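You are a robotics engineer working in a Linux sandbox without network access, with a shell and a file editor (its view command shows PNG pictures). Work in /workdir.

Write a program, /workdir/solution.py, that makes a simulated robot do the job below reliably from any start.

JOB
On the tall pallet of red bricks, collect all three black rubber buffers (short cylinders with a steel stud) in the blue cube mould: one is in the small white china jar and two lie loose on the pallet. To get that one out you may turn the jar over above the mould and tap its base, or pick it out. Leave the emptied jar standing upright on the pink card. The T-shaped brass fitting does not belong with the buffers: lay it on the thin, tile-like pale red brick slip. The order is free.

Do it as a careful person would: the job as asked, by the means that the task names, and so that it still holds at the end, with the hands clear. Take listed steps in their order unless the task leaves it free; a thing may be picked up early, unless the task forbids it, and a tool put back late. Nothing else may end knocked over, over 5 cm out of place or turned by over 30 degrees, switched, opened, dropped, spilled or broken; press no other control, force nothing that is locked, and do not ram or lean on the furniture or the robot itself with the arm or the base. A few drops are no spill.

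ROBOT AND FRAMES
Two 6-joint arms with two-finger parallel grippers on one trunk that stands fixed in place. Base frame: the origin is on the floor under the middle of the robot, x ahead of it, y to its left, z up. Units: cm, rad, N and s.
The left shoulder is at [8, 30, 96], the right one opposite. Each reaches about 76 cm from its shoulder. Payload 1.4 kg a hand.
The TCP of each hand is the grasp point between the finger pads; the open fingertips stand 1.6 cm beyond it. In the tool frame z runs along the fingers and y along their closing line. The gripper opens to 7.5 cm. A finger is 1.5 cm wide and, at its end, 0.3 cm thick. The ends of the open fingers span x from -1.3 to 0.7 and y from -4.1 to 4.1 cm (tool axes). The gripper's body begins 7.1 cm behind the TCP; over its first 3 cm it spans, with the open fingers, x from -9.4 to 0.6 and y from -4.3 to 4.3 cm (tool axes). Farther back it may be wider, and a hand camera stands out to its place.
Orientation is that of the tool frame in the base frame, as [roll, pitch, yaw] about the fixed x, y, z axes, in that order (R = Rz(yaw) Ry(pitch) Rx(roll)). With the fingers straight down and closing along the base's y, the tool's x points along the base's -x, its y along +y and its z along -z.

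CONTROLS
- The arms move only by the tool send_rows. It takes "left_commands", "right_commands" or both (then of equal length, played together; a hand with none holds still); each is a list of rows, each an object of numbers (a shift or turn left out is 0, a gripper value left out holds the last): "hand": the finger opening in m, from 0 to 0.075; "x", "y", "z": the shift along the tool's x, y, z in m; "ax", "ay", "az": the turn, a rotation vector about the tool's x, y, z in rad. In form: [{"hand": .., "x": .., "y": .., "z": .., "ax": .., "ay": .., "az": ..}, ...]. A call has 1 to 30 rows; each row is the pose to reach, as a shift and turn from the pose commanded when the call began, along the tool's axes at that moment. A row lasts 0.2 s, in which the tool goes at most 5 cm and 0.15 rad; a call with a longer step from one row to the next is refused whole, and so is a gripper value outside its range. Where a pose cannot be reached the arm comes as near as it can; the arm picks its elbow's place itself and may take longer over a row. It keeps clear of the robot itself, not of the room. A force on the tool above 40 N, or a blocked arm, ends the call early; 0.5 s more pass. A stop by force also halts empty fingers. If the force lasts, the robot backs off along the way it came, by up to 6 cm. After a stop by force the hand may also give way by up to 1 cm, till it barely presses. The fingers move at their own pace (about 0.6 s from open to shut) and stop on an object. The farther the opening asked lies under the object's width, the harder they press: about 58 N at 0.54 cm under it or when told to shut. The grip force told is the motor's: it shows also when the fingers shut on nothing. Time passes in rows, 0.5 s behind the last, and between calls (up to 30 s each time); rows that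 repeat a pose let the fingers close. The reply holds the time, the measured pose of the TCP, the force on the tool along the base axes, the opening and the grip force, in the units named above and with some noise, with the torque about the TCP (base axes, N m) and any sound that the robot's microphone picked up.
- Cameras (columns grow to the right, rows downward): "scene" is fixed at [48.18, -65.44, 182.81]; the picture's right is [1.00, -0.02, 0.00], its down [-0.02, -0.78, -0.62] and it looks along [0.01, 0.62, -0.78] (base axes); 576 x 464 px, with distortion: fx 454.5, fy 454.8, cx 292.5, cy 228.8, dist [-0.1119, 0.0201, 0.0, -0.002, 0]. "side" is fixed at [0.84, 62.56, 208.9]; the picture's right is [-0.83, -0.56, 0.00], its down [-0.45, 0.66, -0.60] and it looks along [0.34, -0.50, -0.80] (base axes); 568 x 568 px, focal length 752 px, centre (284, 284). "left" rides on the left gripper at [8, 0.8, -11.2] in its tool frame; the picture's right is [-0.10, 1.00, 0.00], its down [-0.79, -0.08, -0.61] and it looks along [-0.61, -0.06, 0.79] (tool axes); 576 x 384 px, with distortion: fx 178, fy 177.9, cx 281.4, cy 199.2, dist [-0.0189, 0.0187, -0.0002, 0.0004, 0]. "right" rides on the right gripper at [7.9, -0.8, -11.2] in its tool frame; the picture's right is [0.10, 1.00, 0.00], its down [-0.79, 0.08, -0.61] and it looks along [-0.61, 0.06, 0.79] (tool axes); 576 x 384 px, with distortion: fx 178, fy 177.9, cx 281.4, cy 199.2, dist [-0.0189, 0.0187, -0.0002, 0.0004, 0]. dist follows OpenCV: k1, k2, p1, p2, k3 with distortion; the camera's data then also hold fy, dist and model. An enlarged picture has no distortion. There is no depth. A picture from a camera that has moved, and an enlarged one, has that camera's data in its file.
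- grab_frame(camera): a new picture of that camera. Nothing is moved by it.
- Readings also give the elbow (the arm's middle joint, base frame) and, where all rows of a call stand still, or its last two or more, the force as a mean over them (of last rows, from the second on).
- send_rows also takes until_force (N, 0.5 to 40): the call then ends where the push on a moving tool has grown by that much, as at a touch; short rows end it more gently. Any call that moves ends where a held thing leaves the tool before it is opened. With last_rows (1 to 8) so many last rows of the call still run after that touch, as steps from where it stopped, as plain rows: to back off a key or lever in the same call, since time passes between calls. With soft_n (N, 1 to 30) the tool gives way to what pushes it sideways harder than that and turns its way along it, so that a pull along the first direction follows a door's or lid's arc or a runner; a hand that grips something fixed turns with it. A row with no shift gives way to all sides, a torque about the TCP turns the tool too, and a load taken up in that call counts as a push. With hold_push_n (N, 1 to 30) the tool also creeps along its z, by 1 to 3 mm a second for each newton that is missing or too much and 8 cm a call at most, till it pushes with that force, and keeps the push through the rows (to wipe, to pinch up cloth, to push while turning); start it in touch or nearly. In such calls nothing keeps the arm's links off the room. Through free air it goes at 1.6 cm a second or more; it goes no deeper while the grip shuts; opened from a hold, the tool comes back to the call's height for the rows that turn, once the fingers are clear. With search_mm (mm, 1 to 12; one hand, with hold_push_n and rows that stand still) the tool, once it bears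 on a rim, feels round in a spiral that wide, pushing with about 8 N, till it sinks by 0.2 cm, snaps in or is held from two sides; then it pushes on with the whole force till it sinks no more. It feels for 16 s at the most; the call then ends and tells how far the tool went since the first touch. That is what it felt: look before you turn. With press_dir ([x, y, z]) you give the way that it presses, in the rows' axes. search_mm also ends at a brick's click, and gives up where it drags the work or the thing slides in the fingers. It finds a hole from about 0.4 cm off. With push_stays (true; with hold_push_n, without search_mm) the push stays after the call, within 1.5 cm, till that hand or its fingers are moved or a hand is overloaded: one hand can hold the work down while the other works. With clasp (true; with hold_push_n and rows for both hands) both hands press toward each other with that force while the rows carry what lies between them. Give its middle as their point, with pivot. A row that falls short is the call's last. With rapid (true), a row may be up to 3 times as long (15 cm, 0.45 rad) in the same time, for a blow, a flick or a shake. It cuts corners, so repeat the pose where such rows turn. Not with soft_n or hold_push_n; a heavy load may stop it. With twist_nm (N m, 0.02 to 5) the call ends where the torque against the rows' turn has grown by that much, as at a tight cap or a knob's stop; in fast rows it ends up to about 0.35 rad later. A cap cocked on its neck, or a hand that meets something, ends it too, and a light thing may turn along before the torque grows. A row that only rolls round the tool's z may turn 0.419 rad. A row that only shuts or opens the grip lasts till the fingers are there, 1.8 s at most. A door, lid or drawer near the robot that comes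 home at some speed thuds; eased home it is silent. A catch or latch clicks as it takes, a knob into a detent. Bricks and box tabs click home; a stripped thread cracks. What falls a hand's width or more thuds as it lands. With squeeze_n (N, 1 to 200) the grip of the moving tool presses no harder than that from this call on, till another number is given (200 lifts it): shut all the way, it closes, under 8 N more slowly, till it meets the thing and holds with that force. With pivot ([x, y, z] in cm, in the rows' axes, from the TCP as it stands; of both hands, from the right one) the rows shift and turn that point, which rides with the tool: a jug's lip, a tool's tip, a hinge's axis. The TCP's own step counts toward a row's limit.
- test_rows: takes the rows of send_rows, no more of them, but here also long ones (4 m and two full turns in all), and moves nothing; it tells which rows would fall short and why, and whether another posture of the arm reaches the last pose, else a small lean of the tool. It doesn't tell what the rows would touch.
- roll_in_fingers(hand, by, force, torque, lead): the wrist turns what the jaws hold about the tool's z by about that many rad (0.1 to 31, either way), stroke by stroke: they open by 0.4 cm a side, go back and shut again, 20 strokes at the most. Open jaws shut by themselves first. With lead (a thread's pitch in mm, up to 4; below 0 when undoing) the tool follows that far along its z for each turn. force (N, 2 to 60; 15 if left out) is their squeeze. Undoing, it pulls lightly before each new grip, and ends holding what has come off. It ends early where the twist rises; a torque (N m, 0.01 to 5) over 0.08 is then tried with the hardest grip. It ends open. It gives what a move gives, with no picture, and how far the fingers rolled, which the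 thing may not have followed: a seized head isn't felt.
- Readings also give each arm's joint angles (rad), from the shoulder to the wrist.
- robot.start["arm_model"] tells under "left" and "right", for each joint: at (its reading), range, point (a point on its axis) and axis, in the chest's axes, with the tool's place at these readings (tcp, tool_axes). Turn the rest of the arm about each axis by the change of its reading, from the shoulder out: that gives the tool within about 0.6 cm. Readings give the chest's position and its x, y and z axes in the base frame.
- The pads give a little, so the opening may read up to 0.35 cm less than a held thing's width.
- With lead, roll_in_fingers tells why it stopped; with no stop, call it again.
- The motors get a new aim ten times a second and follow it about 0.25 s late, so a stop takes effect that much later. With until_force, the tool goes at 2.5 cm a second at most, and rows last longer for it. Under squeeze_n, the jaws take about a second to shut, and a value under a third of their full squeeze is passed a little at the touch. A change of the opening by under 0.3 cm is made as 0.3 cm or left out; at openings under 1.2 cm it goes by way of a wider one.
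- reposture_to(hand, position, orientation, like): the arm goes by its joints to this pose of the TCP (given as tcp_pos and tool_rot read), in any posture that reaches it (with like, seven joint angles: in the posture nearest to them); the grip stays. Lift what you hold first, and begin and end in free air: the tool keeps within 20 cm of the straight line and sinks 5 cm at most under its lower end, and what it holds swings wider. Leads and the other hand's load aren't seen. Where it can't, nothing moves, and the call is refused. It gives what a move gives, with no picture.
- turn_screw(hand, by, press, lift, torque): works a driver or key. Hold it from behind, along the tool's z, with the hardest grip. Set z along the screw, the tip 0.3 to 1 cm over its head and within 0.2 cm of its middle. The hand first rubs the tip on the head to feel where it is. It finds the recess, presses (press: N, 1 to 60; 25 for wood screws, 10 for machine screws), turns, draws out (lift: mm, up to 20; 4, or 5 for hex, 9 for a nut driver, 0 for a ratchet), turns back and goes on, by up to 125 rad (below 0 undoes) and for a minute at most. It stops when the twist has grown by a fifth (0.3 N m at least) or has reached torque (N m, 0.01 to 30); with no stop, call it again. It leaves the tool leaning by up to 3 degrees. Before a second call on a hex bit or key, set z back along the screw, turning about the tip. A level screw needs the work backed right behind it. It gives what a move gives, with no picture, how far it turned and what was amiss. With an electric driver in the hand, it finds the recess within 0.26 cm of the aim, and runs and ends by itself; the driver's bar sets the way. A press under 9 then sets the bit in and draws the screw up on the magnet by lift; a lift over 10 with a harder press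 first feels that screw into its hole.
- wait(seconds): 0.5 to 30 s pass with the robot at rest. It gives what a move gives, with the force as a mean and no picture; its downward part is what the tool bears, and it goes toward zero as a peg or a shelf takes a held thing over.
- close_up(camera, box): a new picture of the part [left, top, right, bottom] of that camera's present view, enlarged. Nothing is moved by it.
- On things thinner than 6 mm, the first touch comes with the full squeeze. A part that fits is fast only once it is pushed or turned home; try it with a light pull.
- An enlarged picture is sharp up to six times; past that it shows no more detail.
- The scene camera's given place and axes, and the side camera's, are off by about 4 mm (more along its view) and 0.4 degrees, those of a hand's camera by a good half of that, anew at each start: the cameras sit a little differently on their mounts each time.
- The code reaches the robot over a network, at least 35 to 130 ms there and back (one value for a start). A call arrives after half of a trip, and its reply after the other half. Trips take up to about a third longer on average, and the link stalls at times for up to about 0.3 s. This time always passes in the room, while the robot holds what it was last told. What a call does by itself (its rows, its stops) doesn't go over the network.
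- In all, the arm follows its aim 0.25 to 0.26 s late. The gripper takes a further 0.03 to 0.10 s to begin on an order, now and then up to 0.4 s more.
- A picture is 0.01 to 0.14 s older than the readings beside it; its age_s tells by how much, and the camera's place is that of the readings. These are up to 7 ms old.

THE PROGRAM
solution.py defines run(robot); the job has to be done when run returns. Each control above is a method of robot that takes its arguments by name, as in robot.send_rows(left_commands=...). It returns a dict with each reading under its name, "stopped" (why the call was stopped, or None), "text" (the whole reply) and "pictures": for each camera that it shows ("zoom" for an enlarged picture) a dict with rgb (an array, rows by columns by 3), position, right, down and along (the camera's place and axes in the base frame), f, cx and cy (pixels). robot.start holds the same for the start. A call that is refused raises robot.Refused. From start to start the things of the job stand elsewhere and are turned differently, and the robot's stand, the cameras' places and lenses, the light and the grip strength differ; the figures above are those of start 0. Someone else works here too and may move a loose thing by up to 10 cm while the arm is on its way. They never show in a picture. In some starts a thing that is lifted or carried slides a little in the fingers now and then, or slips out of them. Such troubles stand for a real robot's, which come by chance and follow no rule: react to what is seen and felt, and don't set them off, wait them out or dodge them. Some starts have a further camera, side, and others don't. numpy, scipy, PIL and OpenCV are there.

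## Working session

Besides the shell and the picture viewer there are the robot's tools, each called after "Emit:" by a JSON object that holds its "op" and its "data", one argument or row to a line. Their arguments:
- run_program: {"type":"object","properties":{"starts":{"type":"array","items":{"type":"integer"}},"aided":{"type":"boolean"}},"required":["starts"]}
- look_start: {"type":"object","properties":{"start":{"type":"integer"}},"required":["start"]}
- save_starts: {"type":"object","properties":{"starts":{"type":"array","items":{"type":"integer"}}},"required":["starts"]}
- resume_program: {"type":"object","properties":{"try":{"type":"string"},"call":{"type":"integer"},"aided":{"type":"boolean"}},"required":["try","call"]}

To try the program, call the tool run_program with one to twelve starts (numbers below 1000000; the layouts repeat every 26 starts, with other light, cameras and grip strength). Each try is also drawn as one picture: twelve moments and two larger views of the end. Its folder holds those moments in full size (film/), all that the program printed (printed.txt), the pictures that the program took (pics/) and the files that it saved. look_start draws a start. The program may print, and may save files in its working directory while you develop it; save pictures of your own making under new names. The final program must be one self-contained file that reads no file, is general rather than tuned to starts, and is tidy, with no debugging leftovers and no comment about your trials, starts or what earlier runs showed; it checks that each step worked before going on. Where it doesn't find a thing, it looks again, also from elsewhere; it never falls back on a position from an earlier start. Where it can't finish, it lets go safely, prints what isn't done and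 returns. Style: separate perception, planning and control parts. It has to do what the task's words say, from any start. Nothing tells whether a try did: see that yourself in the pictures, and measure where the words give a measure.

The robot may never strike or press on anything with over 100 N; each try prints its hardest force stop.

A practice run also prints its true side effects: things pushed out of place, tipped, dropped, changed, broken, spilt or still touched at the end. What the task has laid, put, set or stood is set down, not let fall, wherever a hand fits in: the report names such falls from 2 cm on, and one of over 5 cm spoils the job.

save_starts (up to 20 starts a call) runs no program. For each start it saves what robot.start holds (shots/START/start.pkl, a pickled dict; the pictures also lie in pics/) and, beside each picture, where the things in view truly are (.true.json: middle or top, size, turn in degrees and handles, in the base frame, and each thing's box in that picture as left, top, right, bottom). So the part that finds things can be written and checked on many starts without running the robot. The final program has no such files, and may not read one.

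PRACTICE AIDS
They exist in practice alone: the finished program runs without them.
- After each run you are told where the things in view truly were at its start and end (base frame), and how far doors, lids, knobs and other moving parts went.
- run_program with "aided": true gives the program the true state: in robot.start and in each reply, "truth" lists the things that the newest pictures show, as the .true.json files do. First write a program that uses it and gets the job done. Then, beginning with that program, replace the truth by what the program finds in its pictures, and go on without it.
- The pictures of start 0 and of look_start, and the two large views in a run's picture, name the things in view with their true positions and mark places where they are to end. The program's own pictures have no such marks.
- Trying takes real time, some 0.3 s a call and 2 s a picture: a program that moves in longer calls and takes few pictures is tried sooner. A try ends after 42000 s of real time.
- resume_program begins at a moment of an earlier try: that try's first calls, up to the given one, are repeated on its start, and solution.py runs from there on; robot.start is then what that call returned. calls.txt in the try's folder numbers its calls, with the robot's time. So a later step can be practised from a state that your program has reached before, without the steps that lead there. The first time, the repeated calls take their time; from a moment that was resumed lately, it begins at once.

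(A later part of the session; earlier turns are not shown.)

```bash
cd /workdir && cat src/50_planning.py
```

```text
# =============================================================================
# Planning
# =============================================================================

CLASH = 10.0                # cost of a pose that touches something or is at the end of the reach
RULED_OUT = 1000.0
HOVER = 9.0                 # how far the empty hand stays above a grip or a release when it travels


@dataclass
class Way:
    """A key pose of the tool and the way up from it. The fields may hold many ways.

    Going up, the pivot draws back toward the arm's base by lean for each cm,
    and the tool tilts outward about it by rate for each cm.
    """
    key: np.ndarray
    pivot: np.ndarray
    bearing: np.ndarray
    lean: np.ndarray
    rate: np.ndarray

    def through(self, heights):
        heights = np.asarray(heights, float)
        swing = about(2, self.bearing)[..., None, :, :]
        tilt = swing @ about(1, -self.rate[..., None] * heights) @ np.swapaxes(swing, -1, -2)
        rise = (UP - swing[..., 0] * self.lean[..., None, None]) * heights[:, None]
        pivot, key = self.pivot[..., None, :], self.key[..., None, :, :]
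        return pose(pivot + rise + rotate(tilt, key[..., :3, 3] - pivot), tilt @ key[..., :3, :3])

    def at(self, height):
        return self.through([height])[0]

    def between(self, start, end):
        return self.through(np.linspace(start, end, int(abs(end - start)) + 2)[1:])

    def select(self, index):
        return Way(*(values[index, ...] for values in vars(self).values()))


@dataclass(eq=False)
class Grip:
    """A way of taking a thing: the fingertips come down to a point of it and close there."""
    point: tuple            # in the thing's frame
    width: float
    opening: float
    squeeze: float
    heading: float = None   # of the tool in the thing's frame; None if the thing is round
    cost: float = 0.0
    rise: float = 0.0       # of the point for each rad of tilt beyond 30 degrees

    def is_on(self, opening):
        """Whether shut fingers that stand this far apart have the thing between them."""
        return max(0.15, self.width - 0.5) < opening < self.width + 0.7


GRIPS = {
    BUFFER: [Grip((0, 0, BUFFER_BODY + 0.2), 2 * STUD_RADIUS, 2.4, 60),
             Grip((0, 0, BUFFER_BODY + 0.45), 2 * STUD_RADIUS, 1.7, 60, cost=2.0)],
    JAR: [Grip((0, side * (JAR_MOUTH + JAR_RIM) / 2, JAR_HEIGHT - 2.4), JAR_RIM - JAR_MOUTH, 3.0, 35, rise=1.7)
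          for side in (-1, 1)],
    TEE: [Grip((0, 0.2, 0.3), 2 * TEE_REACH, 7.0, 45, k * np.pi / 2) for k in (1, 3)]
    + [Grip((0, 0.65, 0.3), TEE_REACH + TEE_RADIUS, 5.8, 45, k * np.pi) for k in (0, 1)],
}


@dataclass
class Site:
    """Where a kind of thing is set down, in the frame of the thing that receives it."""
    shape: Shape
    floor: float
    half: tuple             # how far its middle may lie off the site's middle
    lean: float             # how far it may lean when it is let go
    lift: float             # how high above the floor it may be let go
    raised: float           # how high it is lifted from where it stood
    lowered: float          # from how high it comes down to the site

    def bears(self, target, thing):
        """Whether a thing rests well within the site."""
        x, y, z = apply(inverse(target.pose), thing.place[None])[0]
        return abs(x) < self.half[0] + 2.0 and abs(y) < self.half[1] + 1.6 + (self.shape is MOULD) * 0.4 and abs(z - self.floor) < 1.0


SITES = {BUFFER: Site(MOULD, MOULD_FLOOR, (2.8, 2.8), 50 * DEG, 4.0, HOVER, 12.0),
         JAR: Site(CARD, CARD_HEIGHT, (2.0, 0.3), 0.0, 0.0, 3.0, 3.0),
         TEE: Site(SLIP, SLIP_HEIGHT, (6.5, 2.4), 55 * DEG, 1.0, HOVER, 4.0)}


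def heading_of(axes):
    return np.arctan2(-axes[..., 0, 1], axes[..., 1, 1])


class Planner:
    """Finds poses and paths for one arm in the world.

    as_read turns true tool poses into those that the arm has to be told.
    """

    GRASP_BOX = np.array([[-60, 60], [0, 72], [0, 2.6]]) * DEG

    def __init__(self, kinematics, as_read, world):
        self.kinematics, self.as_read, self.world = kinematics, as_read, world

    def crowding(self, tools, opening, load=None, skip=None, room=0.0):
        """For each run of tool poses (n x k), the cost of passing close to the solids.

        load holds the points of what is carried, in the tool frame. room is
        wanted on top of the usual gaps; with none, fingers and load may touch
        the flat surfaces.
        """
        fingers = finger_points(opening)
        links = self.kinematics.place(self.kinematics.joints(tools)[0])[1]
        elbow, wrist = links[..., 1:2, :], links[..., 2:3, :]
        groups = [(apply(tools, HAND_BALLS[:, :3]), HAND_BALLS[:, 3], 1.8),
                  (wrist + np.array([[0], [0.25], [0.5]]) * (elbow - wrist), LINK_RADIUS, 2.5),
                  (apply(tools, fingers), 0.0, 1.1 - 0.1 * fingers[:, 2])]
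        if load is not None:
            groups.append((apply(tools, load[..., None, :, :]), 0.0, 0.8))
        cost = np.zeros(len(tools))
        for solid in self.world.solids:
            flat, worst = solid.shape in FLAT, np.zeros(len(tools))
            for points, radii, wanted in groups[:2] if flat and not room else groups:
                bounds = points.reshape(-1, 3)
                nearest = np.clip(solid.middle, bounds.min(0), bounds.max(0))
                if solid is not skip and np.linalg.norm(nearest - solid.middle) < solid.shape.radius + 8 + room:
                    gaps = (solid.distance(points.astype(np.float32)) - radii) / (wanted + room / (1 + flat))
                    worst = np.maximum(worst, 1 - gaps.min((-1, -2)))
            cost += CLASH * worst ** 3
        if load is not None and self.world.stack:    # keep the load over the pallet
            middles = apply(inverse(self.world.stack.pose), groups[-1][0].mean(-2))
            cost += 0.2 * np.maximum(-middles[..., 0].min(-1) - (BOARD_WIDTH - 5), 0) ** 2
        return cost

    def way_cost(self, way, height, cost, opening, load, skip):
        """The given costs of many ways, plus those of their reach and crowding."""
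        tools = way.through(height * np.array([0, 0.12, 0.3, 0.5, 0.7, 1]))
        cost = cost + CLASH * self.kinematics.strain(self.as_read(tools)).max(-1) ** 3 + 8 * way.rate
        chosen = np.argsort(cost)[:240]
        chosen = chosen[cost[chosen] < 3 * CLASH]
        cost += RULED_OUT
        if len(chosen):
            cost[chosen] += self.crowding(tools[chosen], opening, load[chosen], skip) - RULED_OUT
        return cost

    def grasps(self, thing, grip, choices):
        """Ways to grip a thing; each choice is a heading off the bearing, a tilt and the way's rate."""
        swerve, tilt, rate = choices.T
        bearing = np.full(len(choices), self.kinematics.bearing(thing.place))
        yaw = bearing + swerve if grip.heading is None else np.full(len(choices), yaw_of(thing.pose))
        heading = yaw + (grip.heading or 0.0)
        tips = (FINGER_SECTIONS[0, 0] * np.cos(tilt) + FINGER_EDGE * np.sin(tilt)
                + grip.rise * np.maximum(tilt - 30 * DEG, 0))
        centre = (thing.place + rotate(about(2, yaw), grip.point)
                  - PAD_AHEAD * about(2, heading)[..., 0] + UP * tips[:, None])
        return Way(pose(centre, tool_axes(heading, tilt)), thing.middle + 0 * centre, bearing, 0 * rate, rate)

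    def grasp_costs(self, thing, grip, choices):
        way = self.grasps(thing, grip, choices)
        load = apply(inverse(way.key) @ thing.pose, thing.shape.skin)
        cost = grip.cost + 0.8 * choices[:, 0] ** 2 + (0.3 + grip.rise) * choices[:, 1]
        return self.way_cost(way, HOVER, cost, grip.opening, load, thing)

    def releases(self, shape, held, grip, choices):
        """Ways to set down a thing that has the pose held in the tool frame.

        Each choice is its place on the site, the heading off the bearing, its
        two leans, its height over the floor, and the way's lean and rate.
        """
        x, y, swerve, pitch, sideways, lift, lean, rate = choices.T
        site = SITES[shape]
        spot = apply(self.world.one(site.shape).pose, np.c_[x, y, 0 * x + site.floor])
        bearing = self.kinematics.bearing(spot)
        level = np.swapaxes(held[..., :3, :3], -1, -2)
        axes = (about(2, bearing + swerve) @ about(1, -pitch) @ about(0, sideways)
                @ about(2, -heading_of(level)) @ level)
        turned, fingers = pose(np.zeros(3), axes), finger_points(grip.opening)
        middle = apply(turned @ held, UP[None] * shape.height / 2)[:, 0]
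        lowest = np.minimum(apply(turned @ held, shape.skin)[..., 2].min(-1),
                            apply(turned, fingers[fingers[:, 2] > 0])[..., 2].min(-1) - 0.15)
        key = pose(spot - np.c_[middle[:, :2], lowest - lift], axes)
        return Way(key, key[:, :3, 3] + middle, bearing, lean, rate)

    def release_costs(self, thing, held, grip, choices):
        site = SITES[thing.shape]
        target = self.world.one(site.shape)
        way = self.releases(thing.shape, held, grip, choices)
        fall = np.maximum(way.pivot[:, 2] - (target.place[2] + site.floor + thing.shape.height / 2), 0)
        leaning = np.arccos(np.clip((way.key @ held)[:, 2, 2], -1, 1))
        cost = 0.6 * choices[:, 2] ** 2 + fall * (0.7 + 0.25 * fall) + 3 * leaning ** 2
        if site.shape is not MOULD:
            cost += 1.5 * ((choices[:, :2] / np.maximum(site.half, 1.5)) ** 2).sum(1)
        elif len(self.world.contents(target)) < 2:      # keep the near side free for those to come
            off = way.pivot[:, :2] - target.place[:2]
            ahead = off @ about(2, self.kinematics.bearing(target.place))[:2, 0]
            cost += 0.5 * (8 - ahead - np.linalg.norm(off, axis=1))
        load = apply(held, thing.shape.skin) + np.zeros((len(choices), 1, 1))
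        return self.way_cost(way, max(site.lowered, 6.0), cost, grip.opening, load, thing)

    @staticmethod
    def release_box(site):
        reach = np.array([*site.half, 60 * DEG, site.lean, site.lean])
        return np.r_[np.c_[-reach, reach], [[0, site.lift], [0, 0.8 * (site.lean > 0)], [0, 2.6 * DEG]]]

    def plan_transfer(self, thing, grip):
        """The grasp that is best together with its release, and the cost of both."""
        def cost(choices):
            total = self.grasp_costs(thing, grip, choices[:, :3])
            ok = total < RULED_OUT
            if ok.any():
                held = inverse(self.grasps(thing, grip, choices[ok, :3]).key) @ thing.pose
                total[ok] += self.release_costs(thing, held, grip, choices[ok, 3:])
            return np.where(ok, total, RULED_OUT + total)

        choice, total = search(cost, *np.r_[self.GRASP_BOX, self.release_box(SITES[thing.shape])].T, rounds=20)
        return choice[:3], total

    def refine_grasp(self, thing, grip, near):
        def cost(choices):
            return self.grasp_costs(thing, grip, choices) + 6 * (choices[:, 1] - near[1]) ** 2

        return search(cost, *self.GRASP_BOX.T, count=60, rounds=8, near=near)

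    def plan_release(self, thing, held, grip, near=None):
        return search(lambda choices: self.release_costs(thing, held, grip, choices),
                      *self.release_box(SITES[thing.shape]).T, count=160, rounds=28 if near is None else 14, near=near)

    def plan_path(self, start, end, opening, load=None):
        """Tool poses from start to end, arched as far as needed to pass clear of the solids."""
        first, last = (self.kinematics.joints(T)[0] for T in (start, end))
        low, high = self.kinematics.limits.T

        def poses(arches, shares):
            angles = first + shares[:, None] * (last - first) + np.zeros((len(arches), 1, 1))
            angles[..., 1:4] += arches[:, None] * np.sin(np.pi * shares)[:, None] ** 0.7
            angles[..., 2] = np.maximum(angles[..., 2], min(first[2], last[2], self.kinematics.crook + 0.4))
            return self.kinematics.place(np.clip(angles, low + 0.02, high - 0.02))[0]

        def cost(arches):
            tools = poses(arches, np.linspace(0.08, 0.92, 11))
            return self.crowding(tools, opening, load, room=2.5) + 2 * (arches ** 2).sum(1)

        arch = np.zeros((1, 3))
        if cost(arch)[0] > 0.3:
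            arch = search(cost, [-0.7, -0.5, -0.6], [0, 0.8, 0.2], count=40, rounds=6, near=arch[0])[0][None]
        return np.r_[poses(arch, np.linspace(0, 1, 25)[1:-1])[0], [end]]

    def retreat(self, tool, height):
        """The way straight up from wherever the tool is."""
        rates = np.linspace(0, 3 * DEG, 13)
        ways = Way(*(np.array([value] * len(rates)) for value in (
            tool, tool[:3, 3], self.kinematics.bearing(tool[:3, 3]), 0.0)), rates)
        strain = self.kinematics.strain(self.as_read(ways.through([height / 2, height]))).max(-1)
        return ways.select(np.argmin(strain ** 2 + rates)).between(0, height)
```

```bash
cd /workdir && cat src/60_control.py dev/debug.py mk.sh
```

```text
# =============================================================================
# Control
# =============================================================================

BRISK, GENTLE = (3.5, 0.12), (1.0, 0.04)    # most that a row shifts and turns
ROWS_PER_CALL = 30
PLAY = np.array([0.2, 0.5, 0.45, 0.35, 0.3, 0.3]) * DEG     # by which friction holds each joint back
SAG_LIMIT = 0.9 * DEG
FULL_OPENING = 7.5
FIXED_CAMERA_SPREAD = np.r_[[0.5] * 3, [0.5 * DEG] * 3]


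def photograph(robot, camera, gains, masks=(), focus=None, radius=0.0):
    """A camera's whole view, and an enlarged one of a ball about a point if that is in it."""
    views = [View(robot.grab_frame(camera=camera)['pictures'][camera], gains, masks)]
    if focus is not None:
        (pixel,), (depth,) = views[0].project(focus[None])
        half = max(radius * views[0].focal[0] / max(depth, 5.0), 40)
        low, high = np.maximum(pixel - half, 0), np.minimum(pixel + half, views[0].size)
        if depth > 1 and (high - low).min() > half:
            reply = robot.close_up(camera=camera, box=[int(v) for v in (*low, *high)])
            views.append(View(reply['pictures']['zoom'], gains, masks))
    return views


def rows_through(poses, pace):
    """Poses along a path, one for each row, that start and end slowly."""
    steps = np.array([difference(b, a) for a, b in zip(poses, poses[1:])])
    lengths = np.maximum(np.linalg.norm(steps[:, :3], axis=1) / pace[0],
                         np.linalg.norm(steps[:, 3:], axis=1) / pace[1])
    marks = np.r_[0, np.cumsum(lengths + 1e-6)]
    shares = np.linspace(0, 1, int(np.ceil(1.3 * marks[-1])) + 1)[1:]
    shares -= 0.3 * np.sin(2 * np.pi * shares) / (2 * np.pi)
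    places = np.minimum(np.interp(shares * marks[-1], marks, np.arange(len(marks))), len(steps) - 1e-9)
    return [nudged(poses[int(at)], steps[int(at)] * (at % 1)) for at in places]


def rows_within_limits(start, aims):
    """The aims, with more of them put in where a step is too long for one row."""
    rows = []
    for last, aim in zip([start, *aims], aims):
        step = difference(aim, last)
        count = int(max(np.linalg.norm(step[:3]) / 4.8, np.linalg.norm(step[3:]) / 0.145)) + 1
        rows += [nudged(last, step * (k + 1) / count) for k in range(count)]
    return rows


class Arm:
    """One arm with its hand and camera. Poses given to it are true ones, as the camera tells them."""

    def __init__(self, robot, side):
        start = robot.start
        self.robot, self.side = robot, side
        self.kinematics = Kinematics(start['arm_model'][side], np.array(start['chest position']))
        self.gains = white_balance(start['pictures'][side]['rgb'])
        self.note(start)
        self.aim = self.reading
        self.lead = np.zeros(6)     # the share of each joint's aim that only overcomes friction
        self.error = np.zeros(6)    # true less read pose, in axes that turn with the arm's base
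        self.looked_from = None
        self.load = None

    def note(self, reply):
        self.reading = pose(reply[f'{self.side}_tcp_pos'],
                            Rotation.from_euler('xyz', reply[f'{self.side}_tool_rot']).as_matrix())
        self.opening = reply[f'{self.side}_gripper_width']

    def corrected(self, tools, sign):
        swing = about(2, self.kinematics.bearing(tools[..., :3, 3]))
        R = swing @ turn(sign * self.error[3:]) @ np.swapaxes(swing, -1, -2)
        return pose(tools[..., :3, 3] + sign * swing @ self.error[:3], R @ tools[..., :3, :3])

    def as_read(self, tools):
        return self.corrected(tools, -1)

    @property
    def tool(self):
        return self.corrected(self.reading, 1)

    def station(self, bearing, reach, height, tilt):
        """A tool pose that looks outward along a bearing from the arm's base; the tilt is in degrees."""
        return pose(self.kinematics.base * [1, 1, 0] + about(2, bearing) @ [reach, 0, height],
                    tool_axes(bearing, tilt * DEG))

    def send(self, aims, opening=None, **options):
        """Play rows; False if the arm was stopped or stayed far from its aim."""
        rows = []
        for aim in aims:
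            step = inverse(self.aim) @ aim
            rows.append(dict(zip(('x', 'y', 'z', 'ax', 'ay', 'az'),
                                 map(float, np.r_[step[:3, 3] / 100, turn_of(step[:3, :3])]))))
            if opening is not None:
                rows[-1]['hand'] = opening / 100
        reply = self.robot.send_rows(**{f'{self.side}_commands': rows}, **options)
        self.note(reply)
        miss = difference(aims[-1], self.reading)
        arrived = not reply['stopped'] and np.linalg.norm(miss[:3]) < 3 and np.linalg.norm(miss[3:]) < 0.15
        self.aim, self.lead = (aims[-1], self.lead) if arrived else (self.reading, np.zeros(6))
        return arrived

    def follow(self, tools, pace=GENTLE, opening=None):
        """Move through poses, aiming beyond them by what the joints lose to friction and weight."""
        goals = np.array(rows_through([self.reading, *self.as_read(np.array(tools))], pace))
        now, aimed = self.kinematics.joints(np.array([self.reading, self.aim]))[0]
        angles = self.kinematics.joints(goals)[0]
        sag, leads = np.clip(aimed - now - self.lead, -SAG_LIMIT, SAG_LIMIT), []
        for step in np.diff(angles, axis=0, prepend=now[None]):
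            self.lead = np.clip(self.lead + 4 * step, -PLAY, PLAY)
            leads.append(self.lead + sag)
        aims = goals @ inverse(self.kinematics.place(angles)[0]) @ self.kinematics.place(angles + leads)[0]
        aims = rows_within_limits(self.aim, aims)
        return all(self.send(aims[i:i + ROWS_PER_CALL], opening) for i in range(0, len(aims), ROWS_PER_CALL))

    def pause(self):
        self.note(self.robot.wait(seconds=1.0))

    def set_fingers(self, opening, **options):
        self.send([self.aim] * 2, opening, **options)

    def sight(self, focus=None):
        """Pictures from the hand, and how far off the hand's pose may be in them."""
        masks = [apply(self.reading, block) for block in hand_blocks(self.opening)]
        point = None if focus is None else apply(self.reading @ inverse(self.tool), focus.middle[None])[0]
        views = photograph(self.robot, self.side, self.gains, masks, point, focus and focus.shape.radius + 2.5)
        spread = np.r_[[1.0] * 3, [3.5 * DEG] * 3]
        if self.looked_from is not None:
            moved = difference(self.reading, self.looked_from)
            spread *= min(0.6, 0.2 + 0.015 * np.linalg.norm(moved[:3]) + 0.2 * np.linalg.norm(moved[3:]))
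        return Sight(views, self.reading, difference(self.tool, self.reading)), spread

    def adopt(self, sight):
        """Take over the pose error that was found in a sight."""
        swing = about(2, self.kinematics.bearing(self.reading[:3, 3]))
        self.error = (sight.error.reshape(2, 3) @ swing).ravel()
        self.looked_from = self.reading




# ---- development only ----
import pickle, time
np.set_printoptions(precision=2, suppress=True, linewidth=200)
_N = [0]; _LOG = []; _OUT = open('trace.txt', 'w'); _ROBOT = [None]
def say(*a):
    print(*a, file=_OUT, flush=True)
def trace(tag, job, arm, sight, focus):
    _N[0] += 1
    ims = []
    for view in sight.views:
        im = view.rgb.copy(); m = np.isfinite(view.screen); im[m] = im[m] * 0.75 + np.array([0, 50, 0])
        cam = sight.camera(view)
        for t in job.world.things:
            for pts, n, cue in outline_samples(view, cam, t):
                for p in view.project(apply(t.pose, pts), cam)[0]:
                    if abs(p).max() < 1e4: cv2.circle(im, (int(p[0] + .5), int(p[1] + .5)), 1, (255, 0, 0) if t.support > .66 else (255, 255, 0), -1)
        if job.world.stack and view is sight.views[0]:
            P = apply(job.world.stack.pose, np.r_[np.linspace([22, 0, 11.2], [0, 0, 11.2], 12), np.linspace([0, 0, 11.2], [0, -45, 11.2], 24), np.linspace([0, 0, 11.2], [0, 0, 0], 6)])
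            px, d = view.project(P, cam)
            for p in px[d > 1]:
                if abs(p).max() < 1e4: cv2.circle(im, (int(p[0]), int(p[1])), 2, (0, 255, 255), -1)
        if arm:
            for p in view.project(apply(arm.reading, finger_points(arm.opening)[np.r_[:15, 70:85]]))[0]: cv2.circle(im, (int(p[0] + .5), int(p[1] + .5)), 1, (0, 255, 0), -1)
            im = im[::-1, ::-1]
        ims.append(cv2.resize(im, None, fx=384 / im.shape[0], fy=384 / im.shape[0], interpolation=cv2.INTER_AREA))
    cv2.imwrite('t%03d_%s.jpg' % (_N[0], tag), np.hstack(ims)[..., ::-1])
    say('#%d' % _N[0], tag, arm and arm.side[0], arm and 'tcp %s err %s' % (arm.tool[:3, 3].round(1), (arm.error / [1, 1, 1, DEG, DEG, DEG]).round(1)),
        ' '.join('%s%s:%.1f/%.2f' % ('*' if t is focus else '', t.shape.name[:3], t.seen, t.support) for t in job.world.things if t.seen > 0), focus.place if focus else '')
_send = Arm.send
def _send2(self, aims, opening=None, **o):
    ok = _send(self, aims, opening, **o)
    r = _ROBOT[0].last
    extra = [l for l in r['text'].split('\n') if not l.startswith(('clock', 'left_', 'right_', 'chest', 'left joints', 'right joints', 'truth'))]
    say('   send %d t=%.1f rows %d' % (_ROBOT[0].n, r['clock'], len(aims)), self.side[0], 'aim-read', difference(aims[-1], self.reading) / [1, 1, 1, DEG, DEG, DEG], 'F', r[self.side + '_force'], 'w', self.opening, r[self.side + '_finger_force'], '' if ok else 'NOT ARRIVED', r['stopped'] or '', ' | '.join(extra)[:300])
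    return ok
Arm.send = _send2
_follow = Arm.follow
def _follow2(self, tools, *a, **k):
    ok = _follow(self, tools, *a, **k)
    say('      miss', difference(self.tool, tools[-1]) / [1, 1, 1, DEG, DEG, DEG])
    return ok
Arm.follow = _follow2
class _Spy:
    def __init__(s, robot): s.robot = robot; s.n = 0; s.start = robot.start; s.Refused = robot.Refused
    def __getattr__(s, name):
        def call(**k):
            r = getattr(s.robot, name)(**k); s.n += 1; s.last = r
            _LOG.append((name, k, r))
            return r
        return call
_run = run
def run(robot):
    _ROBOT[0] = _Spy(robot); _LOG.append(('start', {}, robot.start))
    try: _run(_ROBOT[0])
    finally: pickle.dump(_LOG, open('log.pkl', 'wb'))
#!/bin/bash
cd /workdir; cat src/*.py dev/debug.py > solution.py; python -m pyflakes solution.py 2>/dev/null | head
```

```bash
cd /workdir && cat src/70_job.py
```

```text
# =============================================================================
# The job
# =============================================================================

NEAR = 3.0                  # height of the last look before a grip or a release
MAX_STEPS, MAX_TRIES, MAX_SEARCHES = 30, 4, 6
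# Places of a hand for a survey: turn off the line to the mould, reach, height, tilt in degrees.
VIEWPOINTS = [(0.0, 36, 116, 38), (0.45, 34, 120, 42), (-0.4, 34, 120, 42)]


class Setback(Exception):
    """A step did not turn out as planned."""


def require(condition, complaint):
    if not condition:
        raise Setback(complaint)


def close_to(tool, other, shift, angle):
    change = difference(tool, other)
    return np.linalg.norm(change[:3]) < shift and np.linalg.norm(change[3:]) < angle


@dataclass
class Load:
    """A thing between the fingers."""
    thing: Thing
    grip: Grip
    held: np.ndarray        # its pose in the tool frame
    origin: Way             # by which it was taken

    @property
    def points(self):
        return apply(self.held, self.thing.shape.skin)


class Job:
    def __init__(self, robot):
        self.robot = robot
        self.arms = [Arm(robot, side) for side in ('left', 'right')]
        self.world = World()

    def planner(self, arm):
        return Planner(arm.kinematics, arm.as_read, self.world)

    # ---- getting about ------------------------------------------------------

    def move(self, arm, tools, pace=GENTLE, opening=None):
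        arrived = arm.follow(tools, pace, opening)
        if arm.load and not arrived:
            arm.pause()
        if arm.load and not arm.load.grip.is_on(arm.opening):
            load, arm.load = arm.load, None
            self.world.note_fall(load.thing, (arm.tool @ load.held)[:3, 3])
            say('LOST', load.thing.shape.name, arm.tool[:3, 3], arm.opening)
            raise Setback('it slipped out of the fingers')
        require(arrived, 'the arm was stopped on its way')

    def travel(self, arm, tool, opening=None):
        """Go to a pose on a path that is clear of the things, with the other arm out of the way."""
        path = self.planner(arm).plan_path(arm.tool, tool, opening or arm.opening, arm.load and arm.load.points)
        self.move(arm, path, BRISK, opening)

    def unfold(self, arm):
        """Raise the hand straight up, clear of the pallet's edge."""
        x, y, z = arm.reading[:3, 3] - arm.kinematics.base * [1, 1, 0]
        bearing, reach = np.arctan2(y, x), np.hypot(x, y)
        self.move(arm, [arm.station(bearing, reach, max(z, 100), 12),
                        arm.station(bearing, min(reach, 28), 116, 42)], BRISK)

    def park(self, arm):
        rest = arm.station(np.sign(arm.kinematics.base[1]) * 10 * DEG, 26, 116, 42)
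        if not close_to(arm.tool, rest, 6.0, 0.5):
            self.travel(arm, rest)

    def give_way_to(self, arm):
        for other in self.arms:
            if other is not arm:
                self.park(other)

    def rise(self, arm):
        """Straight up from among the things."""
        height = min(PALLET_TOP + MOULD_HEIGHT + 6 - arm.tool[2, 3], 13.0)
        self.move(arm, self.planner(arm).retreat(arm.tool, max(height, 3.0)))

    # ---- looking ------------------------------------------------------------

    def look(self, arm, focus=None):
        """Bring the world, the hand's true pose and that of its load up to date."""
        sight, spread = arm.sight(focus)
        if arm.load:
            shown = held_pose(sight, arm.load.thing.shape, arm.load.held)
            say('held', None if shown is None else difference(shown, arm.load.held) / [1, 1, 1, DEG, DEG, DEG], arm.opening)
            arm.load.held = arm.load.held if shown is None else shown
            sight.views = [view.behind(apply(arm.reading, arm.load.points)) for view in sight.views]
        self.world.observe(sight, spread, focus)
        arm.adopt(sight)
        trace('look', self, arm, sight, focus)
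        return sight

    def overview(self, camera, anywhere):
        """Look at the whole pallet through a fixed camera."""
        self.give_way_to(None)
        views = photograph(self.robot, camera, white_balance(self.robot.start['pictures'][camera]['rgb']))
        sight = Sight(views, views[0].camera)
        self.world.observe(sight, FIXED_CAMERA_SPREAD)
        self.take_in(sight, anywhere)
        trace('overview', self, None, sight, None)

    def survey(self, arm, viewpoint, anywhere):
        """Look at the pallet from a hand."""
        swerve, reach, height, tilt = viewpoint
        self.give_way_to(arm)
        bearing = 0.6 * arm.kinematics.bearing(self.world.centre) + swerve * np.sign(arm.kinematics.base[1])
        self.travel(arm, arm.station(bearing, reach, height, tilt), FULL_OPENING)
        sight = self.look(arm)
        self.world.prune()
        self.take_in(sight, anywhere)
        trace('survey', self, arm, sight, None)

    def take_in(self, sight, anywhere):
        self.world.discover(sight)
        self.world.map_stack(sight)
        self.world.discover(sight, anywhere)

    def take_stock(self, anywhere):
        """Look from the usual places, and from further ones while something is lacking."""
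        self.overview('scene', False)
        for viewpoint in VIEWPOINTS:
            for arm in self.arms:
                self.survey(arm, viewpoint, anywhere)
            self.world.presume()
            if self.world.lacking() and viewpoint is VIEWPOINTS[0] and 'side' in self.robot.start['pictures']:
                self.overview('side', False)
            if not self.missing():
                break
        say('lacking', [s.name for s in self.world.lacking()])

    # ---- handling -----------------------------------------------------------

    def choose(self, thing):
        """The arm, grip and grasp with which a thing is moved most easily."""
        options = [(*self.planner(arm).plan_transfer(thing, grip), arm, grip)
                   for arm in self.arms for grip in GRIPS[thing.shape]]
        choice, cost, arm, grip = min(options, key=lambda option: option[1])
        say('choose', thing.shape.name, thing.place, arm.side, GRIPS[thing.shape].index(grip), 'cost %.1f' % cost, choice / DEG)
        require(cost < CLASH * (2 + thing.tries), 'no hand gets at it')
        return arm, grip, self.planner(arm).refine_grasp(thing, grip, choice)[0]

    def pick(self, arm, thing, grip, choice):
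        """Take the thing and lift it, looking again and again on the way down."""
        planner = self.planner(arm)

        def way():
            return planner.grasps(thing, grip, choice[None]).select(0)

        def confirm():
            planned = way().key
            self.look(arm, thing)
            if not self.world.shows(thing):
                self.world.forget(thing)
                raise Setback('it is not where it was')
            require(close_to(way().key, planned, 2.0, 0.25), 'it has been moved')

        self.travel(arm, way().at(HOVER), grip.opening)
        confirm()
        choice, cost = planner.refine_grasp(thing, grip, choice)
        say('refined %.1f' % cost, choice / DEG)
        require(cost < CLASH * (1.5 + thing.tries / 3), 'there is no room for the hand')
        for start, end in ((HOVER + 1, NEAR), (NEAR + 1, 0)):
            self.move(arm, way().between(start, end))
            confirm()
        say('at grip, off', arm.tool[:3, 3] - way().key[:3, 3])
        if not close_to(arm.tool, way().key, 0.35, 0.1):
            self.move(arm, [way().key])
            say('corrected, off', arm.tool[:3, 3] - way().key[:3, 3])
        require(close_to(arm.tool, way().key, 1.0, 0.15), 'the fingers did not get to it')
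        arm.set_fingers(0.0, squeeze_n=grip.squeeze)
        say('gripped', arm.opening)
        if not grip.is_on(arm.opening):
            arm.set_fingers(grip.opening)
            if thing.tries > 1:
                self.world.forget(thing)
            raise Setback('the fingers missed it')
        origin = way()
        held = inverse(arm.tool) @ thing.pose
        held[1, 3] = (inverse(origin.key) @ thing.pose)[1, 3]
        arm.load = Load(thing, grip, held, origin)
        self.world.things.remove(thing)
        self.move(arm, shifted(origin.between(0, SITES[thing.shape].raised), arm.tool[:3, 3] - origin.key[:3, 3]))

    def place(self, arm):
        """Bring the load to its site and set it down there."""
        planner, load = self.planner(arm), arm.load
        thing, site = load.thing, SITES[load.thing.shape]
        target = self.world.one(site.shape)

        def way():
            return planner.releases(thing.shape, load.held, load.grip, choice[None]).select(0)

        def plan(near):
            found, cost = planner.plan_release(thing, load.held, load.grip, near)
            say('release cost %.1f' % cost, found / [1, 1, DEG, DEG, DEG, 1, 1, DEG])
            require(cost < 3 * CLASH, 'there is no room to set it down')
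            return found

        choice = plan(None)
        for _ in range(5):
            self.travel(arm, way().at(site.lowered))
            self.look(arm, target)
            choice = plan(choice)
            if not close_to(arm.tool, way().at(site.lowered), 2.0, 0.2):
                continue
            planned = way()
            self.move(arm, planned.between(site.lowered + 1, NEAR - 1))
            self.look(arm, target)
            if close_to(way().key, planned.key, 2.0, 0.3):
                break
            self.move(arm, planned.between(NEAR - 1, site.lowered))
        else:
            raise Setback('its site does not stay put')
        self.move(arm, way().between(NEAR - 1, -0.15))
        say('at release, off', arm.tool[:3, 3] - way().key[:3, 3], arm.opening)
        if arm.tool[2, 3] > way().key[2, 3] + 0.25:
            self.move(arm, [way().at(-0.15)])
            say('corrected, off', arm.tool[:3, 3] - way().key[:3, 3])
        self.let_go(arm, target.place[2] + site.floor, way().between(0, max(site.lowered, 7.0)))

    def let_go(self, arm, level, way_up):
        """Open the fingers, draw them clear and see where the thing has come to rest."""
        load, arm.load = arm.load, None
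        at, thing = arm.tool @ load.held, load.thing
        middle = at[:3, 3] + at[:3, 2] * thing.shape.height / 2
        thing.pose, thing.spread = flat_pose(*middle[:2], level, yaw_of(at)), 0.6
        self.world.things.append(thing)
        arm.set_fingers(load.grip.opening)
        self.move(arm, way_up)
        self.look(arm, thing)
        self.world.prune()

    def recover(self, arm):
        """After a setback: up from among the things, and put back what is still held."""
        self.rise(arm)
        if arm.load:
            origin, height = arm.load.origin, SITES[arm.load.thing.shape].raised
            self.travel(arm, origin.at(height))
            self.move(arm, origin.between(height, 0))
            self.let_go(arm, arm.load.thing.place[2], origin.between(0, HOVER))

    def transfer(self, thing):
        arm = None
        try:
            arm, grip, choice = self.choose(thing)
            self.give_way_to(arm)
            self.pick(arm, thing, grip, choice)
            self.place(arm)
            require(thing in self.world.things and self.is_done(thing), 'it does not lie where it should')
        except Setback as setback:
            print(f'{thing.shape.name}: {setback}')
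            say('SETBACK', thing.shape.name, setback)
            thing.tries += 1
            if arm:
                self.recover(arm)

    # ---- the whole ----------------------------------------------------------

    def is_done(self, thing):
        target = self.world.one(SITES[thing.shape].shape)
        return target is not None and SITES[thing.shape].bears(target, thing) and not self.world.contents(thing)

    def missing(self):
        return [shape for shape in self.world.lacking() if shape is not THICK_BRICK]

    def undone(self):
        return [t for t in self.world.things if t.shape in SITES and not self.is_done(t)]

    def next_thing(self):
        """First the buffer in the jar, then the jar, then the loose things from the front; hard ones last."""
        ready = [t for t in self.undone() if t.tries < MAX_TRIES and not self.world.contents(t)
                 and self.world.one(SITES[t.shape].shape)]
        return min(ready, default=None, key=lambda t: (
            t.tries // 2, self.world.vessel_of(t) is None, t.shape is not JAR, t.shape is TEE, t.place[0]))

    def work(self):
        """Move one thing after another; take stock at the start, when something goes missing, and at the end."""
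        searches, checked, given_up = 0, False, []
        for _ in range(MAX_STEPS):
            thing = self.next_thing()
            if searches < MAX_SEARCHES and (self.missing() != given_up or not (thing or checked)):
                self.take_stock(anywhere=searches > 0)
                searches, checked, given_up = searches + 1, True, self.missing()
            elif thing:
                self.transfer(thing)
                checked = False
            else:
                break

    def run(self):
        try:
            for arm in self.arms:
                self.unfold(arm)
            self.work()
            self.give_way_to(None)
        except (Setback, self.robot.Refused) as trouble:
            print(f'Stopped: {trouble}')
        left = [f'{shape.name} not found' for shape in self.missing()]
        left += [f'{thing.shape.name} not in its place' for thing in self.undone()]
        print('Not done: ' + ', '.join(left) if left else 'Done.')


def run(robot):
    Job(robot).run()
```

```bash
cd /workdir && ls runs && ls runs/008_start24 | head -60 && cut -c1-260 runs/008_start24/trace.txt | head -150
```

```text
003_start7
004_start7
005_start1
005_start12
005_start7
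006_start0
007_start0
007_start12
007_start3
007_start4
008_start0
008_start16
008_start24
008_start3
calls.txt
film
film.png
log.pkl
pics
printed.txt
solution.py
t001_overview.jpg
t002_look.jpg
t003_survey.jpg
t004_look.jpg
t005_survey.jpg
t006_look.jpg
t007_look.jpg
t008_look.jpg
t009_look.jpg
t010_look.jpg
t011_look.jpg
t012_look.jpg
t013_look.jpg
t014_look.jpg
t015_look.jpg
t016_look.jpg
t017_look.jpg
t018_look.jpg
t019_look.jpg
trace.txt
   send 1 t=2.9 rows 11 l aim-read [-0.2  -0.04  0.26  0.03 -0.43  0.11] F [-1.1, -1.1, -4.8] w 7.49 0.0   
      miss [-0.07  0.01  0.11 -0.45 -0.17  0.11]
   send 2 t=5.7 rows 11 r aim-read [-0.13  0.05  0.17  0.01 -0.09 -0.14] F [0.9, -0.1, 1.3] w 7.49 0.2   
      miss [-0.13 -0.02  0.23 -0.02 -0.51 -0.09]
#1 overview None None mou:1.0/0.82 jar:1.0/0.99 sli:1.0/1.00 thi:1.0/0.88 car:1.0/1.00 tee:1.0/0.91 buf:1.0/0.97 buf:1.0/0.95 
   send 4 t=9.1 rows 6 l aim-read [ 0.06 -0.21 -0.01  0.27 -0.04 -0.46] F [-3.7, 2.7, -5.5] w 7.49 0.0   
      miss [ 0.05  0.05 -0.24  0.62  0.36  0.24]
#2 look l tcp [ 40.4  19.9 115.9] err [-0.1  0.8  0.1  0.3 -0.9 -2.1] mou:0.9/0.97 jar:0.2/0.65 sli:1.0/0.94 thi:0.8/0.91 tee:1.0/0.93 buf:1.0/0.96 buf:1.0/0.95 
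#3 survey l tcp [ 40.4  19.9 115.9] err [-0.1  0.8  0.1  0.3 -0.9 -2.1] mou:0.9/0.97 jar:0.2/0.65 sli:1.0/0.94 thi:0.8/0.91 tee:1.0/0.93 buf:1.0/0.96 buf:1.0/0.95 
   send 6 t=11.8 rows 7 l aim-read [-0.14  0.06 -0.11 -0.01 -0.25  0.63] F [0.2, 0.7, 1.6] w 7.49 0.0   
      miss [ 0.1  -0.02  0.22  0.09 -0.52 -0.4 ]
   send 7 t=13.4 rows 5 r aim-read [ 0.05  0.21 -0.06 -0.03  0.22  0.08] F [-2.9, -1.2, -5.8] w 7.49 0.0   
      miss [ 0.1   0.01 -0.35 -0.16  0.69  0.19]
#4 look r tcp [ 40.5 -17.8 116.3] err [ 0.5  0.3  0.7 -0.7 -2.5  0.6] mou:0.9/0.91 jar:1.0/0.79 sli:0.5/0.97 thi:0.9/0.91 car:1.0/0.98 tee:1.0/0.99 buf:1.0/0.88 buf:1.0/0.93 
#5 survey r tcp [ 40.5 -17.8 116.3] err [ 0.5  0.3  0.7 -0.7 -2.5  0.6] mou:0.9/0.91 jar:1.0/0.79 sli:0.5/0.97 thi:0.9/0.91 car:1.0/0.98 tee:1.0/0.99 buf:1.0/0.88 buf:1.0/0.93 
lacking []
choose buffer [67.12 -9.52 95.3 ] right 1 cost 15.2 [ 1.06 53.66  1.41]
   send 9 t=28.8 rows 11 r aim-read [ 0.35 -0.1  -0.64 -0.07  0.43 -0.31] F [-8.4, -3.5, -3.9] w 1.66 0.0   
      miss [-0.02 -0.    0.68  0.42 -0.83 -0.38]
#6 look r tcp [ 66.4  -9.3 109.7] err [ 0.9  0.7  0.8 -1.1 -2.  -1.5] jar:0.6/0.96 car:0.2/1.00 *buf:0.1/0.60 [67.07 -9.51 95.3 ]
refined 8.9 [ 0.03 52.59  1.1 ]
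   send 12 t=32.6 rows 11 r aim-read [ 0.08 -0.03 -0.91 -0.55  0.72 -0.07] F [-0.1, 0.4, 2.3] w 1.66 0.2   
      miss [-0.15  0.04 -0.24 -0.24  0.62  0.45]
#7 look r tcp [ 66.3  -9.9 102.6] err [ 0.9  0.4  0.5 -0.9 -2.2 -0.2] mou:0.1/0.86 jar:0.8/0.97 car:1.0/0.98 [67.07 -9.51 95.3 ]
   send 15 t=34.8 rows 6 r aim-read [ 0.    0.06 -0.81 -0.25  0.99 -0.02] F [-7.7, -3.1, -3.0] w 1.66 0.0   
      miss [ 0.07  0.1   0.18 -0.06 -0.59 -0.19]
#8 look r tcp [ 66.8  -9.7 100.2] err [ 1.   0.2  0.4 -1.  -1.7 -0.1] mou:0.1/1.00 jar:0.9/0.78 car:1.0/0.98 [67.07 -9.51 95.3 ]
at grip, off [ 0.25 -0.06  0.1 ]
   send 18 t=36.3 rows 2 r aim-read [ 0.   -0.03 -0.79 -0.53  0.78 -0.18] F [-8.5, -2.8, 0.5] w 0.61 53.8   
gripped 0.61
   send 19 t=39.2 rows 12 r aim-read [ 0.    0.08  1.88  0.72 -2.44 -0.13] F [3.8, 1.7, -0.1] w 0.61 54.0   
      miss [ 0.07 -0.08 -1.41 -0.48  1.76 -0.27]
release cost 4.4 [ 2.59 -1.73 -0.17 -1.38 -0.15  1.9   0.25  1.24]
   send 20 t=45.7 rows 7 r aim-read [-0.14  0.13  1.42  0.9  -1.97  0.21] F [-6.6, -4.1, -6.8] w 0.61 53.6   
      miss [-0.06 -0.21 -0.3  -0.34  0.31 -0.22]
held [ 0.04  0.08  0.02 -0.31  1.59  1.31] 0.61
#9 look r tcp [ 56.1  -0.3 114.1] err [ 0.7  0.5  0.9 -0.8 -2.3 -0.4] *mou:0.3/0.72 jar:0.3/0.82 sli:0.4/0.71 buf:0.2/0.12 [56.85  1.43 94.5 ]
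release cost 4.6 [ 2.6  -1.73  1.39 -1.91  1.26  1.88  0.26  1.18]
   send 22 t=51.8 rows 15 r aim-read [ 0.29  0.13  0.19  0.12 -0.7  -0.1 ] F [-13.0, -7.1, -6.8] w 0.61 53.8   
      miss [-0.11  0.18  0.64  0.17 -0.7   0.55]
held None 0.61
#10 look r tcp [ 58.9   1.4 104.6] err [ 0.6  0.5  0.6 -0.9 -2.   0.2] *mou:0.6/1.00 jar:0.6/0.83 tee:0.3/0.93 buf:0.7/0.64 [56.77  1.53 94.5 ]
   send 25 t=53.7 rows 4 r aim-read [ 0.31  0.15 -0.09  0.16 -0.24 -0.22] F [-3.4, -2.7, -1.7] w 0.61 53.8   
      miss [-0.04 -0.    0.26  0.24 -0.27 -0.2 ]
at release, off [0.   0.02 0.11] 0.61
   send 26 t=55.3 rows 2 r aim-read [ 0.42  0.27 -0.21  0.36 -0.59 -0.22] F [-5.5, -2.4, -3.1] w 1.73 0.0   
   send 27 t=59.1 rows 16 r aim-read [-0.16 -0.12  1.03  0.65 -1.06 -0.21] F [-4.2, -1.8, -4.6] w 1.73 0.1   
      miss [ 0.41  0.04 -0.73  0.14  0.38  0.04]
#11 look r tcp [ 56.7  -0.1 113.7] err [ 0.5  0.7  0.9 -1.  -2.2  0.5] mou:0.3/0.79 jar:0.3/0.87 sli:0.6/1.00 buf:0.4/0.81 [59.88  1.9  95.3 ]
choose jar [67.17 -9.56 94.5 ] right 0 cost 2.5 [ 3.83 65.78  0.16]
   send 29 t=70.1 rows 7 r aim-read [ 0.24 -0.18 -0.21  0.06  0.04 -0.53] F [-13.4, -4.1, -7.6] w 3.01 0.1   
      miss [-0.16 -0.04  0.69 -0.12 -0.51 -0.15]
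#12 look r tcp [ 67.4 -13.4 110.3] err [ 0.7  0.5  0.7 -0.8 -1.9 -0.8] *jar:0.6/0.87 car:0.4/1.00 [67.04 -9.6  94.5 ]
refined 2.1 [-3.04 54.12  1.05]
   send 32 t=73.7 rows 10 r aim-read [ 0.03  0.01 -0.64 -0.59  0.52  0.09] F [-10.8, -3.3, -4.6] w 3.01 0.0   
      miss [-0.07  0.14 -0.24 -0.11  0.24  0.11]
#13 look r tcp [ 67.4 -13.3 103.3] err [ 0.8  0.4  0.6 -0.9 -2.2 -0.3] *jar:1.0/0.99 car:1.0/0.98 [67.04 -9.55 94.5 ]
   send 35 t=75.5 rows 5 r aim-read [ 0.01  0.05 -0.77 -0.49  0.72  0.09] F [-7.0, -0.8, -2.2] w 3.01 0.1   
      miss [ 0.2   0.    0.77  0.1  -1.06  0.02]
#14 look r tcp [ 67.7 -13.2 101.5] err [ 0.8  0.4  0.6 -1.1 -1.7 -0.3] *jar:0.9/0.99 car:1.0/1.00 [67.04 -9.54 94.5 ]
at grip, off [ 0.2  -0.04  0.77]
   send 38 t=76.8 rows 2 r aim-read [-0.17  0.19 -0.21  0.51  0.35  0.18] F [4.0, 0.8, 1.3] w 3.01 0.0   
      miss [ 0.05  0.05  0.07 -0.   -0.17  0.02]
corrected, off [0.05 0.05 0.07]
   send 39 t=78.8 rows 2 r aim-read [-0.17  0.03 -0.04  0.04  0.23  0.18] F [-2.3, -0.9, -0.6] w 0.7 42.2   
gripped 0.7
   send 40 t=80.2 rows 4 r aim-read [ 0.28  0.04  3.01  1.2  -3.81 -0.25] F [-6.2, -1.9, -4.2] w 0.7 42.4 NOT ARRIVED  
      miss [-0.31 -0.23 -2.82 -1.47  3.63  0.08]
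SETBACK jar the arm was stopped on its way
   send 42 t=85.2 rows 14 r aim-read [ 0.7   0.31  0.87  0.83 -1.9   0.13] F [-6.5, -2.4, -8.0] w 0.7 41.7   
      miss [-0.68 -0.34  0.09 -0.41  0.79 -0.43]
   send 43 t=87.6 rows 5 r aim-read [ 0.77  0.27 -1.29  0.65  0.08  0.1 ] F [4.5, 1.0, 1.5] w 0.7 42.4   
      miss [-0.14 -0.05  1.03  0.15 -0.63  0.28]
   send 44 t=89.4 rows 6 r aim-read [ 0.32  0.34 -1.7  -0.21  1.07  0.46] F [-11.1, -2.3, -5.1] w 0.7 42.4   
      miss [-0.07  0.03  0.6  -0.03 -0.6  -0.16]
   send 45 t=90.9 rows 2 r aim-read [ 0.47  0.46 -1.26  0.03  0.31  0.56] F [-5.2, -1.1, -2.0] w 3.01 0.0   right hand out of reach, approached as far as the arm can: row 1 (row 1: the arm can't take that pose from this posture; short by 0.0 cm and 0.052 rad)
   send 46 t=93.9 rows 12 r aim-read [-0.25  0.17 -2.91 -0.09  0.99  0.57] F [-1.7, -1.0, -0.5] w 3.01 0.1   
      miss [ 0.53  0.    3.2   1.02 -1.62 -0.05]
#15 look r tcp [ 67.8 -13.5 113.3] err [ 1.   0.2  1.  -0.6 -4.5 -0.3] *jar:0.2/0.95 [66.17 -9.29 94.5 ]
choose jar [66.17 -9.29 94.5 ] right 0 cost 2.6 [-0.65 66.71  0.  ]
   send 48 t=103.3 rows 2 r aim-read [-1.59  0.96 -2.48 -2.5   1.43  0.95] F [-2.3, -1.5, -1.8] w 3.01 0.1 NOT ARRIVED  right hand out of reach, approached as far as the arm can: row 1 (row 1: the arm is stretched; short by 2.0 cm and 0.017 rad)
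      miss [ 1.35 -0.6   3.35  2.13 -2.9  -0.11]
SETBACK jar the arm was stopped on its way
   send 49 t=105.1 rows 6 r aim-read [ 0.08 -0.22  0.48  0.43 -0.56 -0.24] F [8.8, 2.7, 5.2] w 3.01 0.0   
      miss [-0.18  0.14 -0.17 -0.08  0.25  0.03]
choose buffer [41.97 18.35 94.5 ] left 0 cost 7.8 [-22.97  51.4    0.88]
   send 50 t=125.1 rows 17 r aim-read [-0.02 -0.26 -0.45 -0.02  1.08  0.03] F [1.7, 0.5, 2.4] w 3.01 0.1   
      miss [-0.2   0.05  0.6  -0.27 -0.95 -0.25]
   send 51 t=127.5 rows 8 l aim-read [ 0.06 -0.18 -0.27  0.3  -0.03 -0.51] F [2.8, -1.3, 3.4] w 2.46 0.1   
      miss [-0.13 -0.12 -0.43 -0.1   0.79 -0.12]
#16 look l tcp [ 41.4  18.4 107.4] err [-0.   0.7 -0.1  0.5 -1.2 -2.2] mou:0.9/0.96 tee:1.0/0.88 buf:1.0/0.93 *buf:1.0/0.96 [42.06 18.4  94.5 ]
refined 0.3 [-0.1  49.02  0.  ]
   send 54 t=131.2 rows 11 l aim-read [-0.01 -0.03  0.07  0.03 -0.74  0.31] F [0.6, -0.6, 1.9] w 2.46 0.0   
      miss [-0.03  0.02  0.27 -0.15 -0.2   0.02]
#17 look l tcp [ 41.5  18.5 102.4] err [ 0.   0.7 -0.2  0.6 -1.3 -2.5] mou:0.6/0.89 tee:0.9/0.88 buf:1.0/0.86 *buf:1.0/0.95 [42.06 18.43 94.5 ]
   send 57 t=133.2 rows 5 l aim-read [ 0.12  0.12 -0.36  0.33  0.14  0.23] F [0.9, -0.6, 3.1] w 2.46 0.0   
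      miss [ 0.    0.06 -0.18  0.01  0.04  0.45]
#18 look l tcp [41.6 18.5 99. ] err [ 0.1  0.5 -0.1  0.6 -1.  -2.6] mou:0.5/0.88 tee:0.7/0.86 buf:1.0/0.86 *buf:0.9/0.89 [42.09 18.41 94.5 ]
at grip, off [-0.   -0.06 -0.11]
   send 60 t=134.8 rows 2 l aim-read [ 0.08  0.07 -0.14  0.22 -0.13  0.18] F [-1.8, 0.1, 0.2] w 0.61 54.1   
gripped 0.61
   send 61 t=137.8 rows 12 l aim-read [ 0.26 -0.02  0.42 -0.1  -0.7  -0.15] F [-2.6, 0.0, -3.6] w 0.61 53.6   
      miss [-0.16 -0.04 -0.13  0.3   0.38 -0.48]
release cost 6.9 [ -1.63  -2.47 -25.96   2.88  -2.33   2.46   0.07   1.75]
   send 62 t=144.0 rows 10 l aim-read [ 0.18 -0.45  0.63 -0.71 -1.61 -0.66] F [-10.0, 5.8, -7.7] w 0.61 53.9   
      miss [-0.07  0.06  0.06  0.21  0.15  0.19]
held [-0.09  0.2  -0.06 -0.27  1.58  0.92] 0.61
#19 look l tcp [ 55.4   0.2 114. ] err [-0.1  0.9 -0.   1.5 -1.8 -0.2] *mou:0.2/0.47 sli:0.4/0.92 [56.69  1.38 94.5 ]
release cost 7.7 [ -1.55  -2.61 -25.64   2.79  -1.71   2.69   0.1    1.93]
   send 64 t=150.0 rows 16 l aim-read [-0.38  0.36 -4.48  3.81  5.8   0.62] F [-6.8, 3.7, 1.3] w 0.61 54.1 NOT ARRIVED  
      miss [ 0.56 -0.64  4.68 -3.91 -6.69 -0.99]
SETBACK buffer the arm was stopped on its way
   send 66 t=153.0 rows 4 l aim-read [-0.03 -0.05  3.37 -2.84 -4.33  0.03] F [-8.3, 4.1, -4.4] w 0.61 54.3 NOT ARRIVED  
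      miss [-0.06  0.2  -2.83  2.41  4.26  0.17]
```

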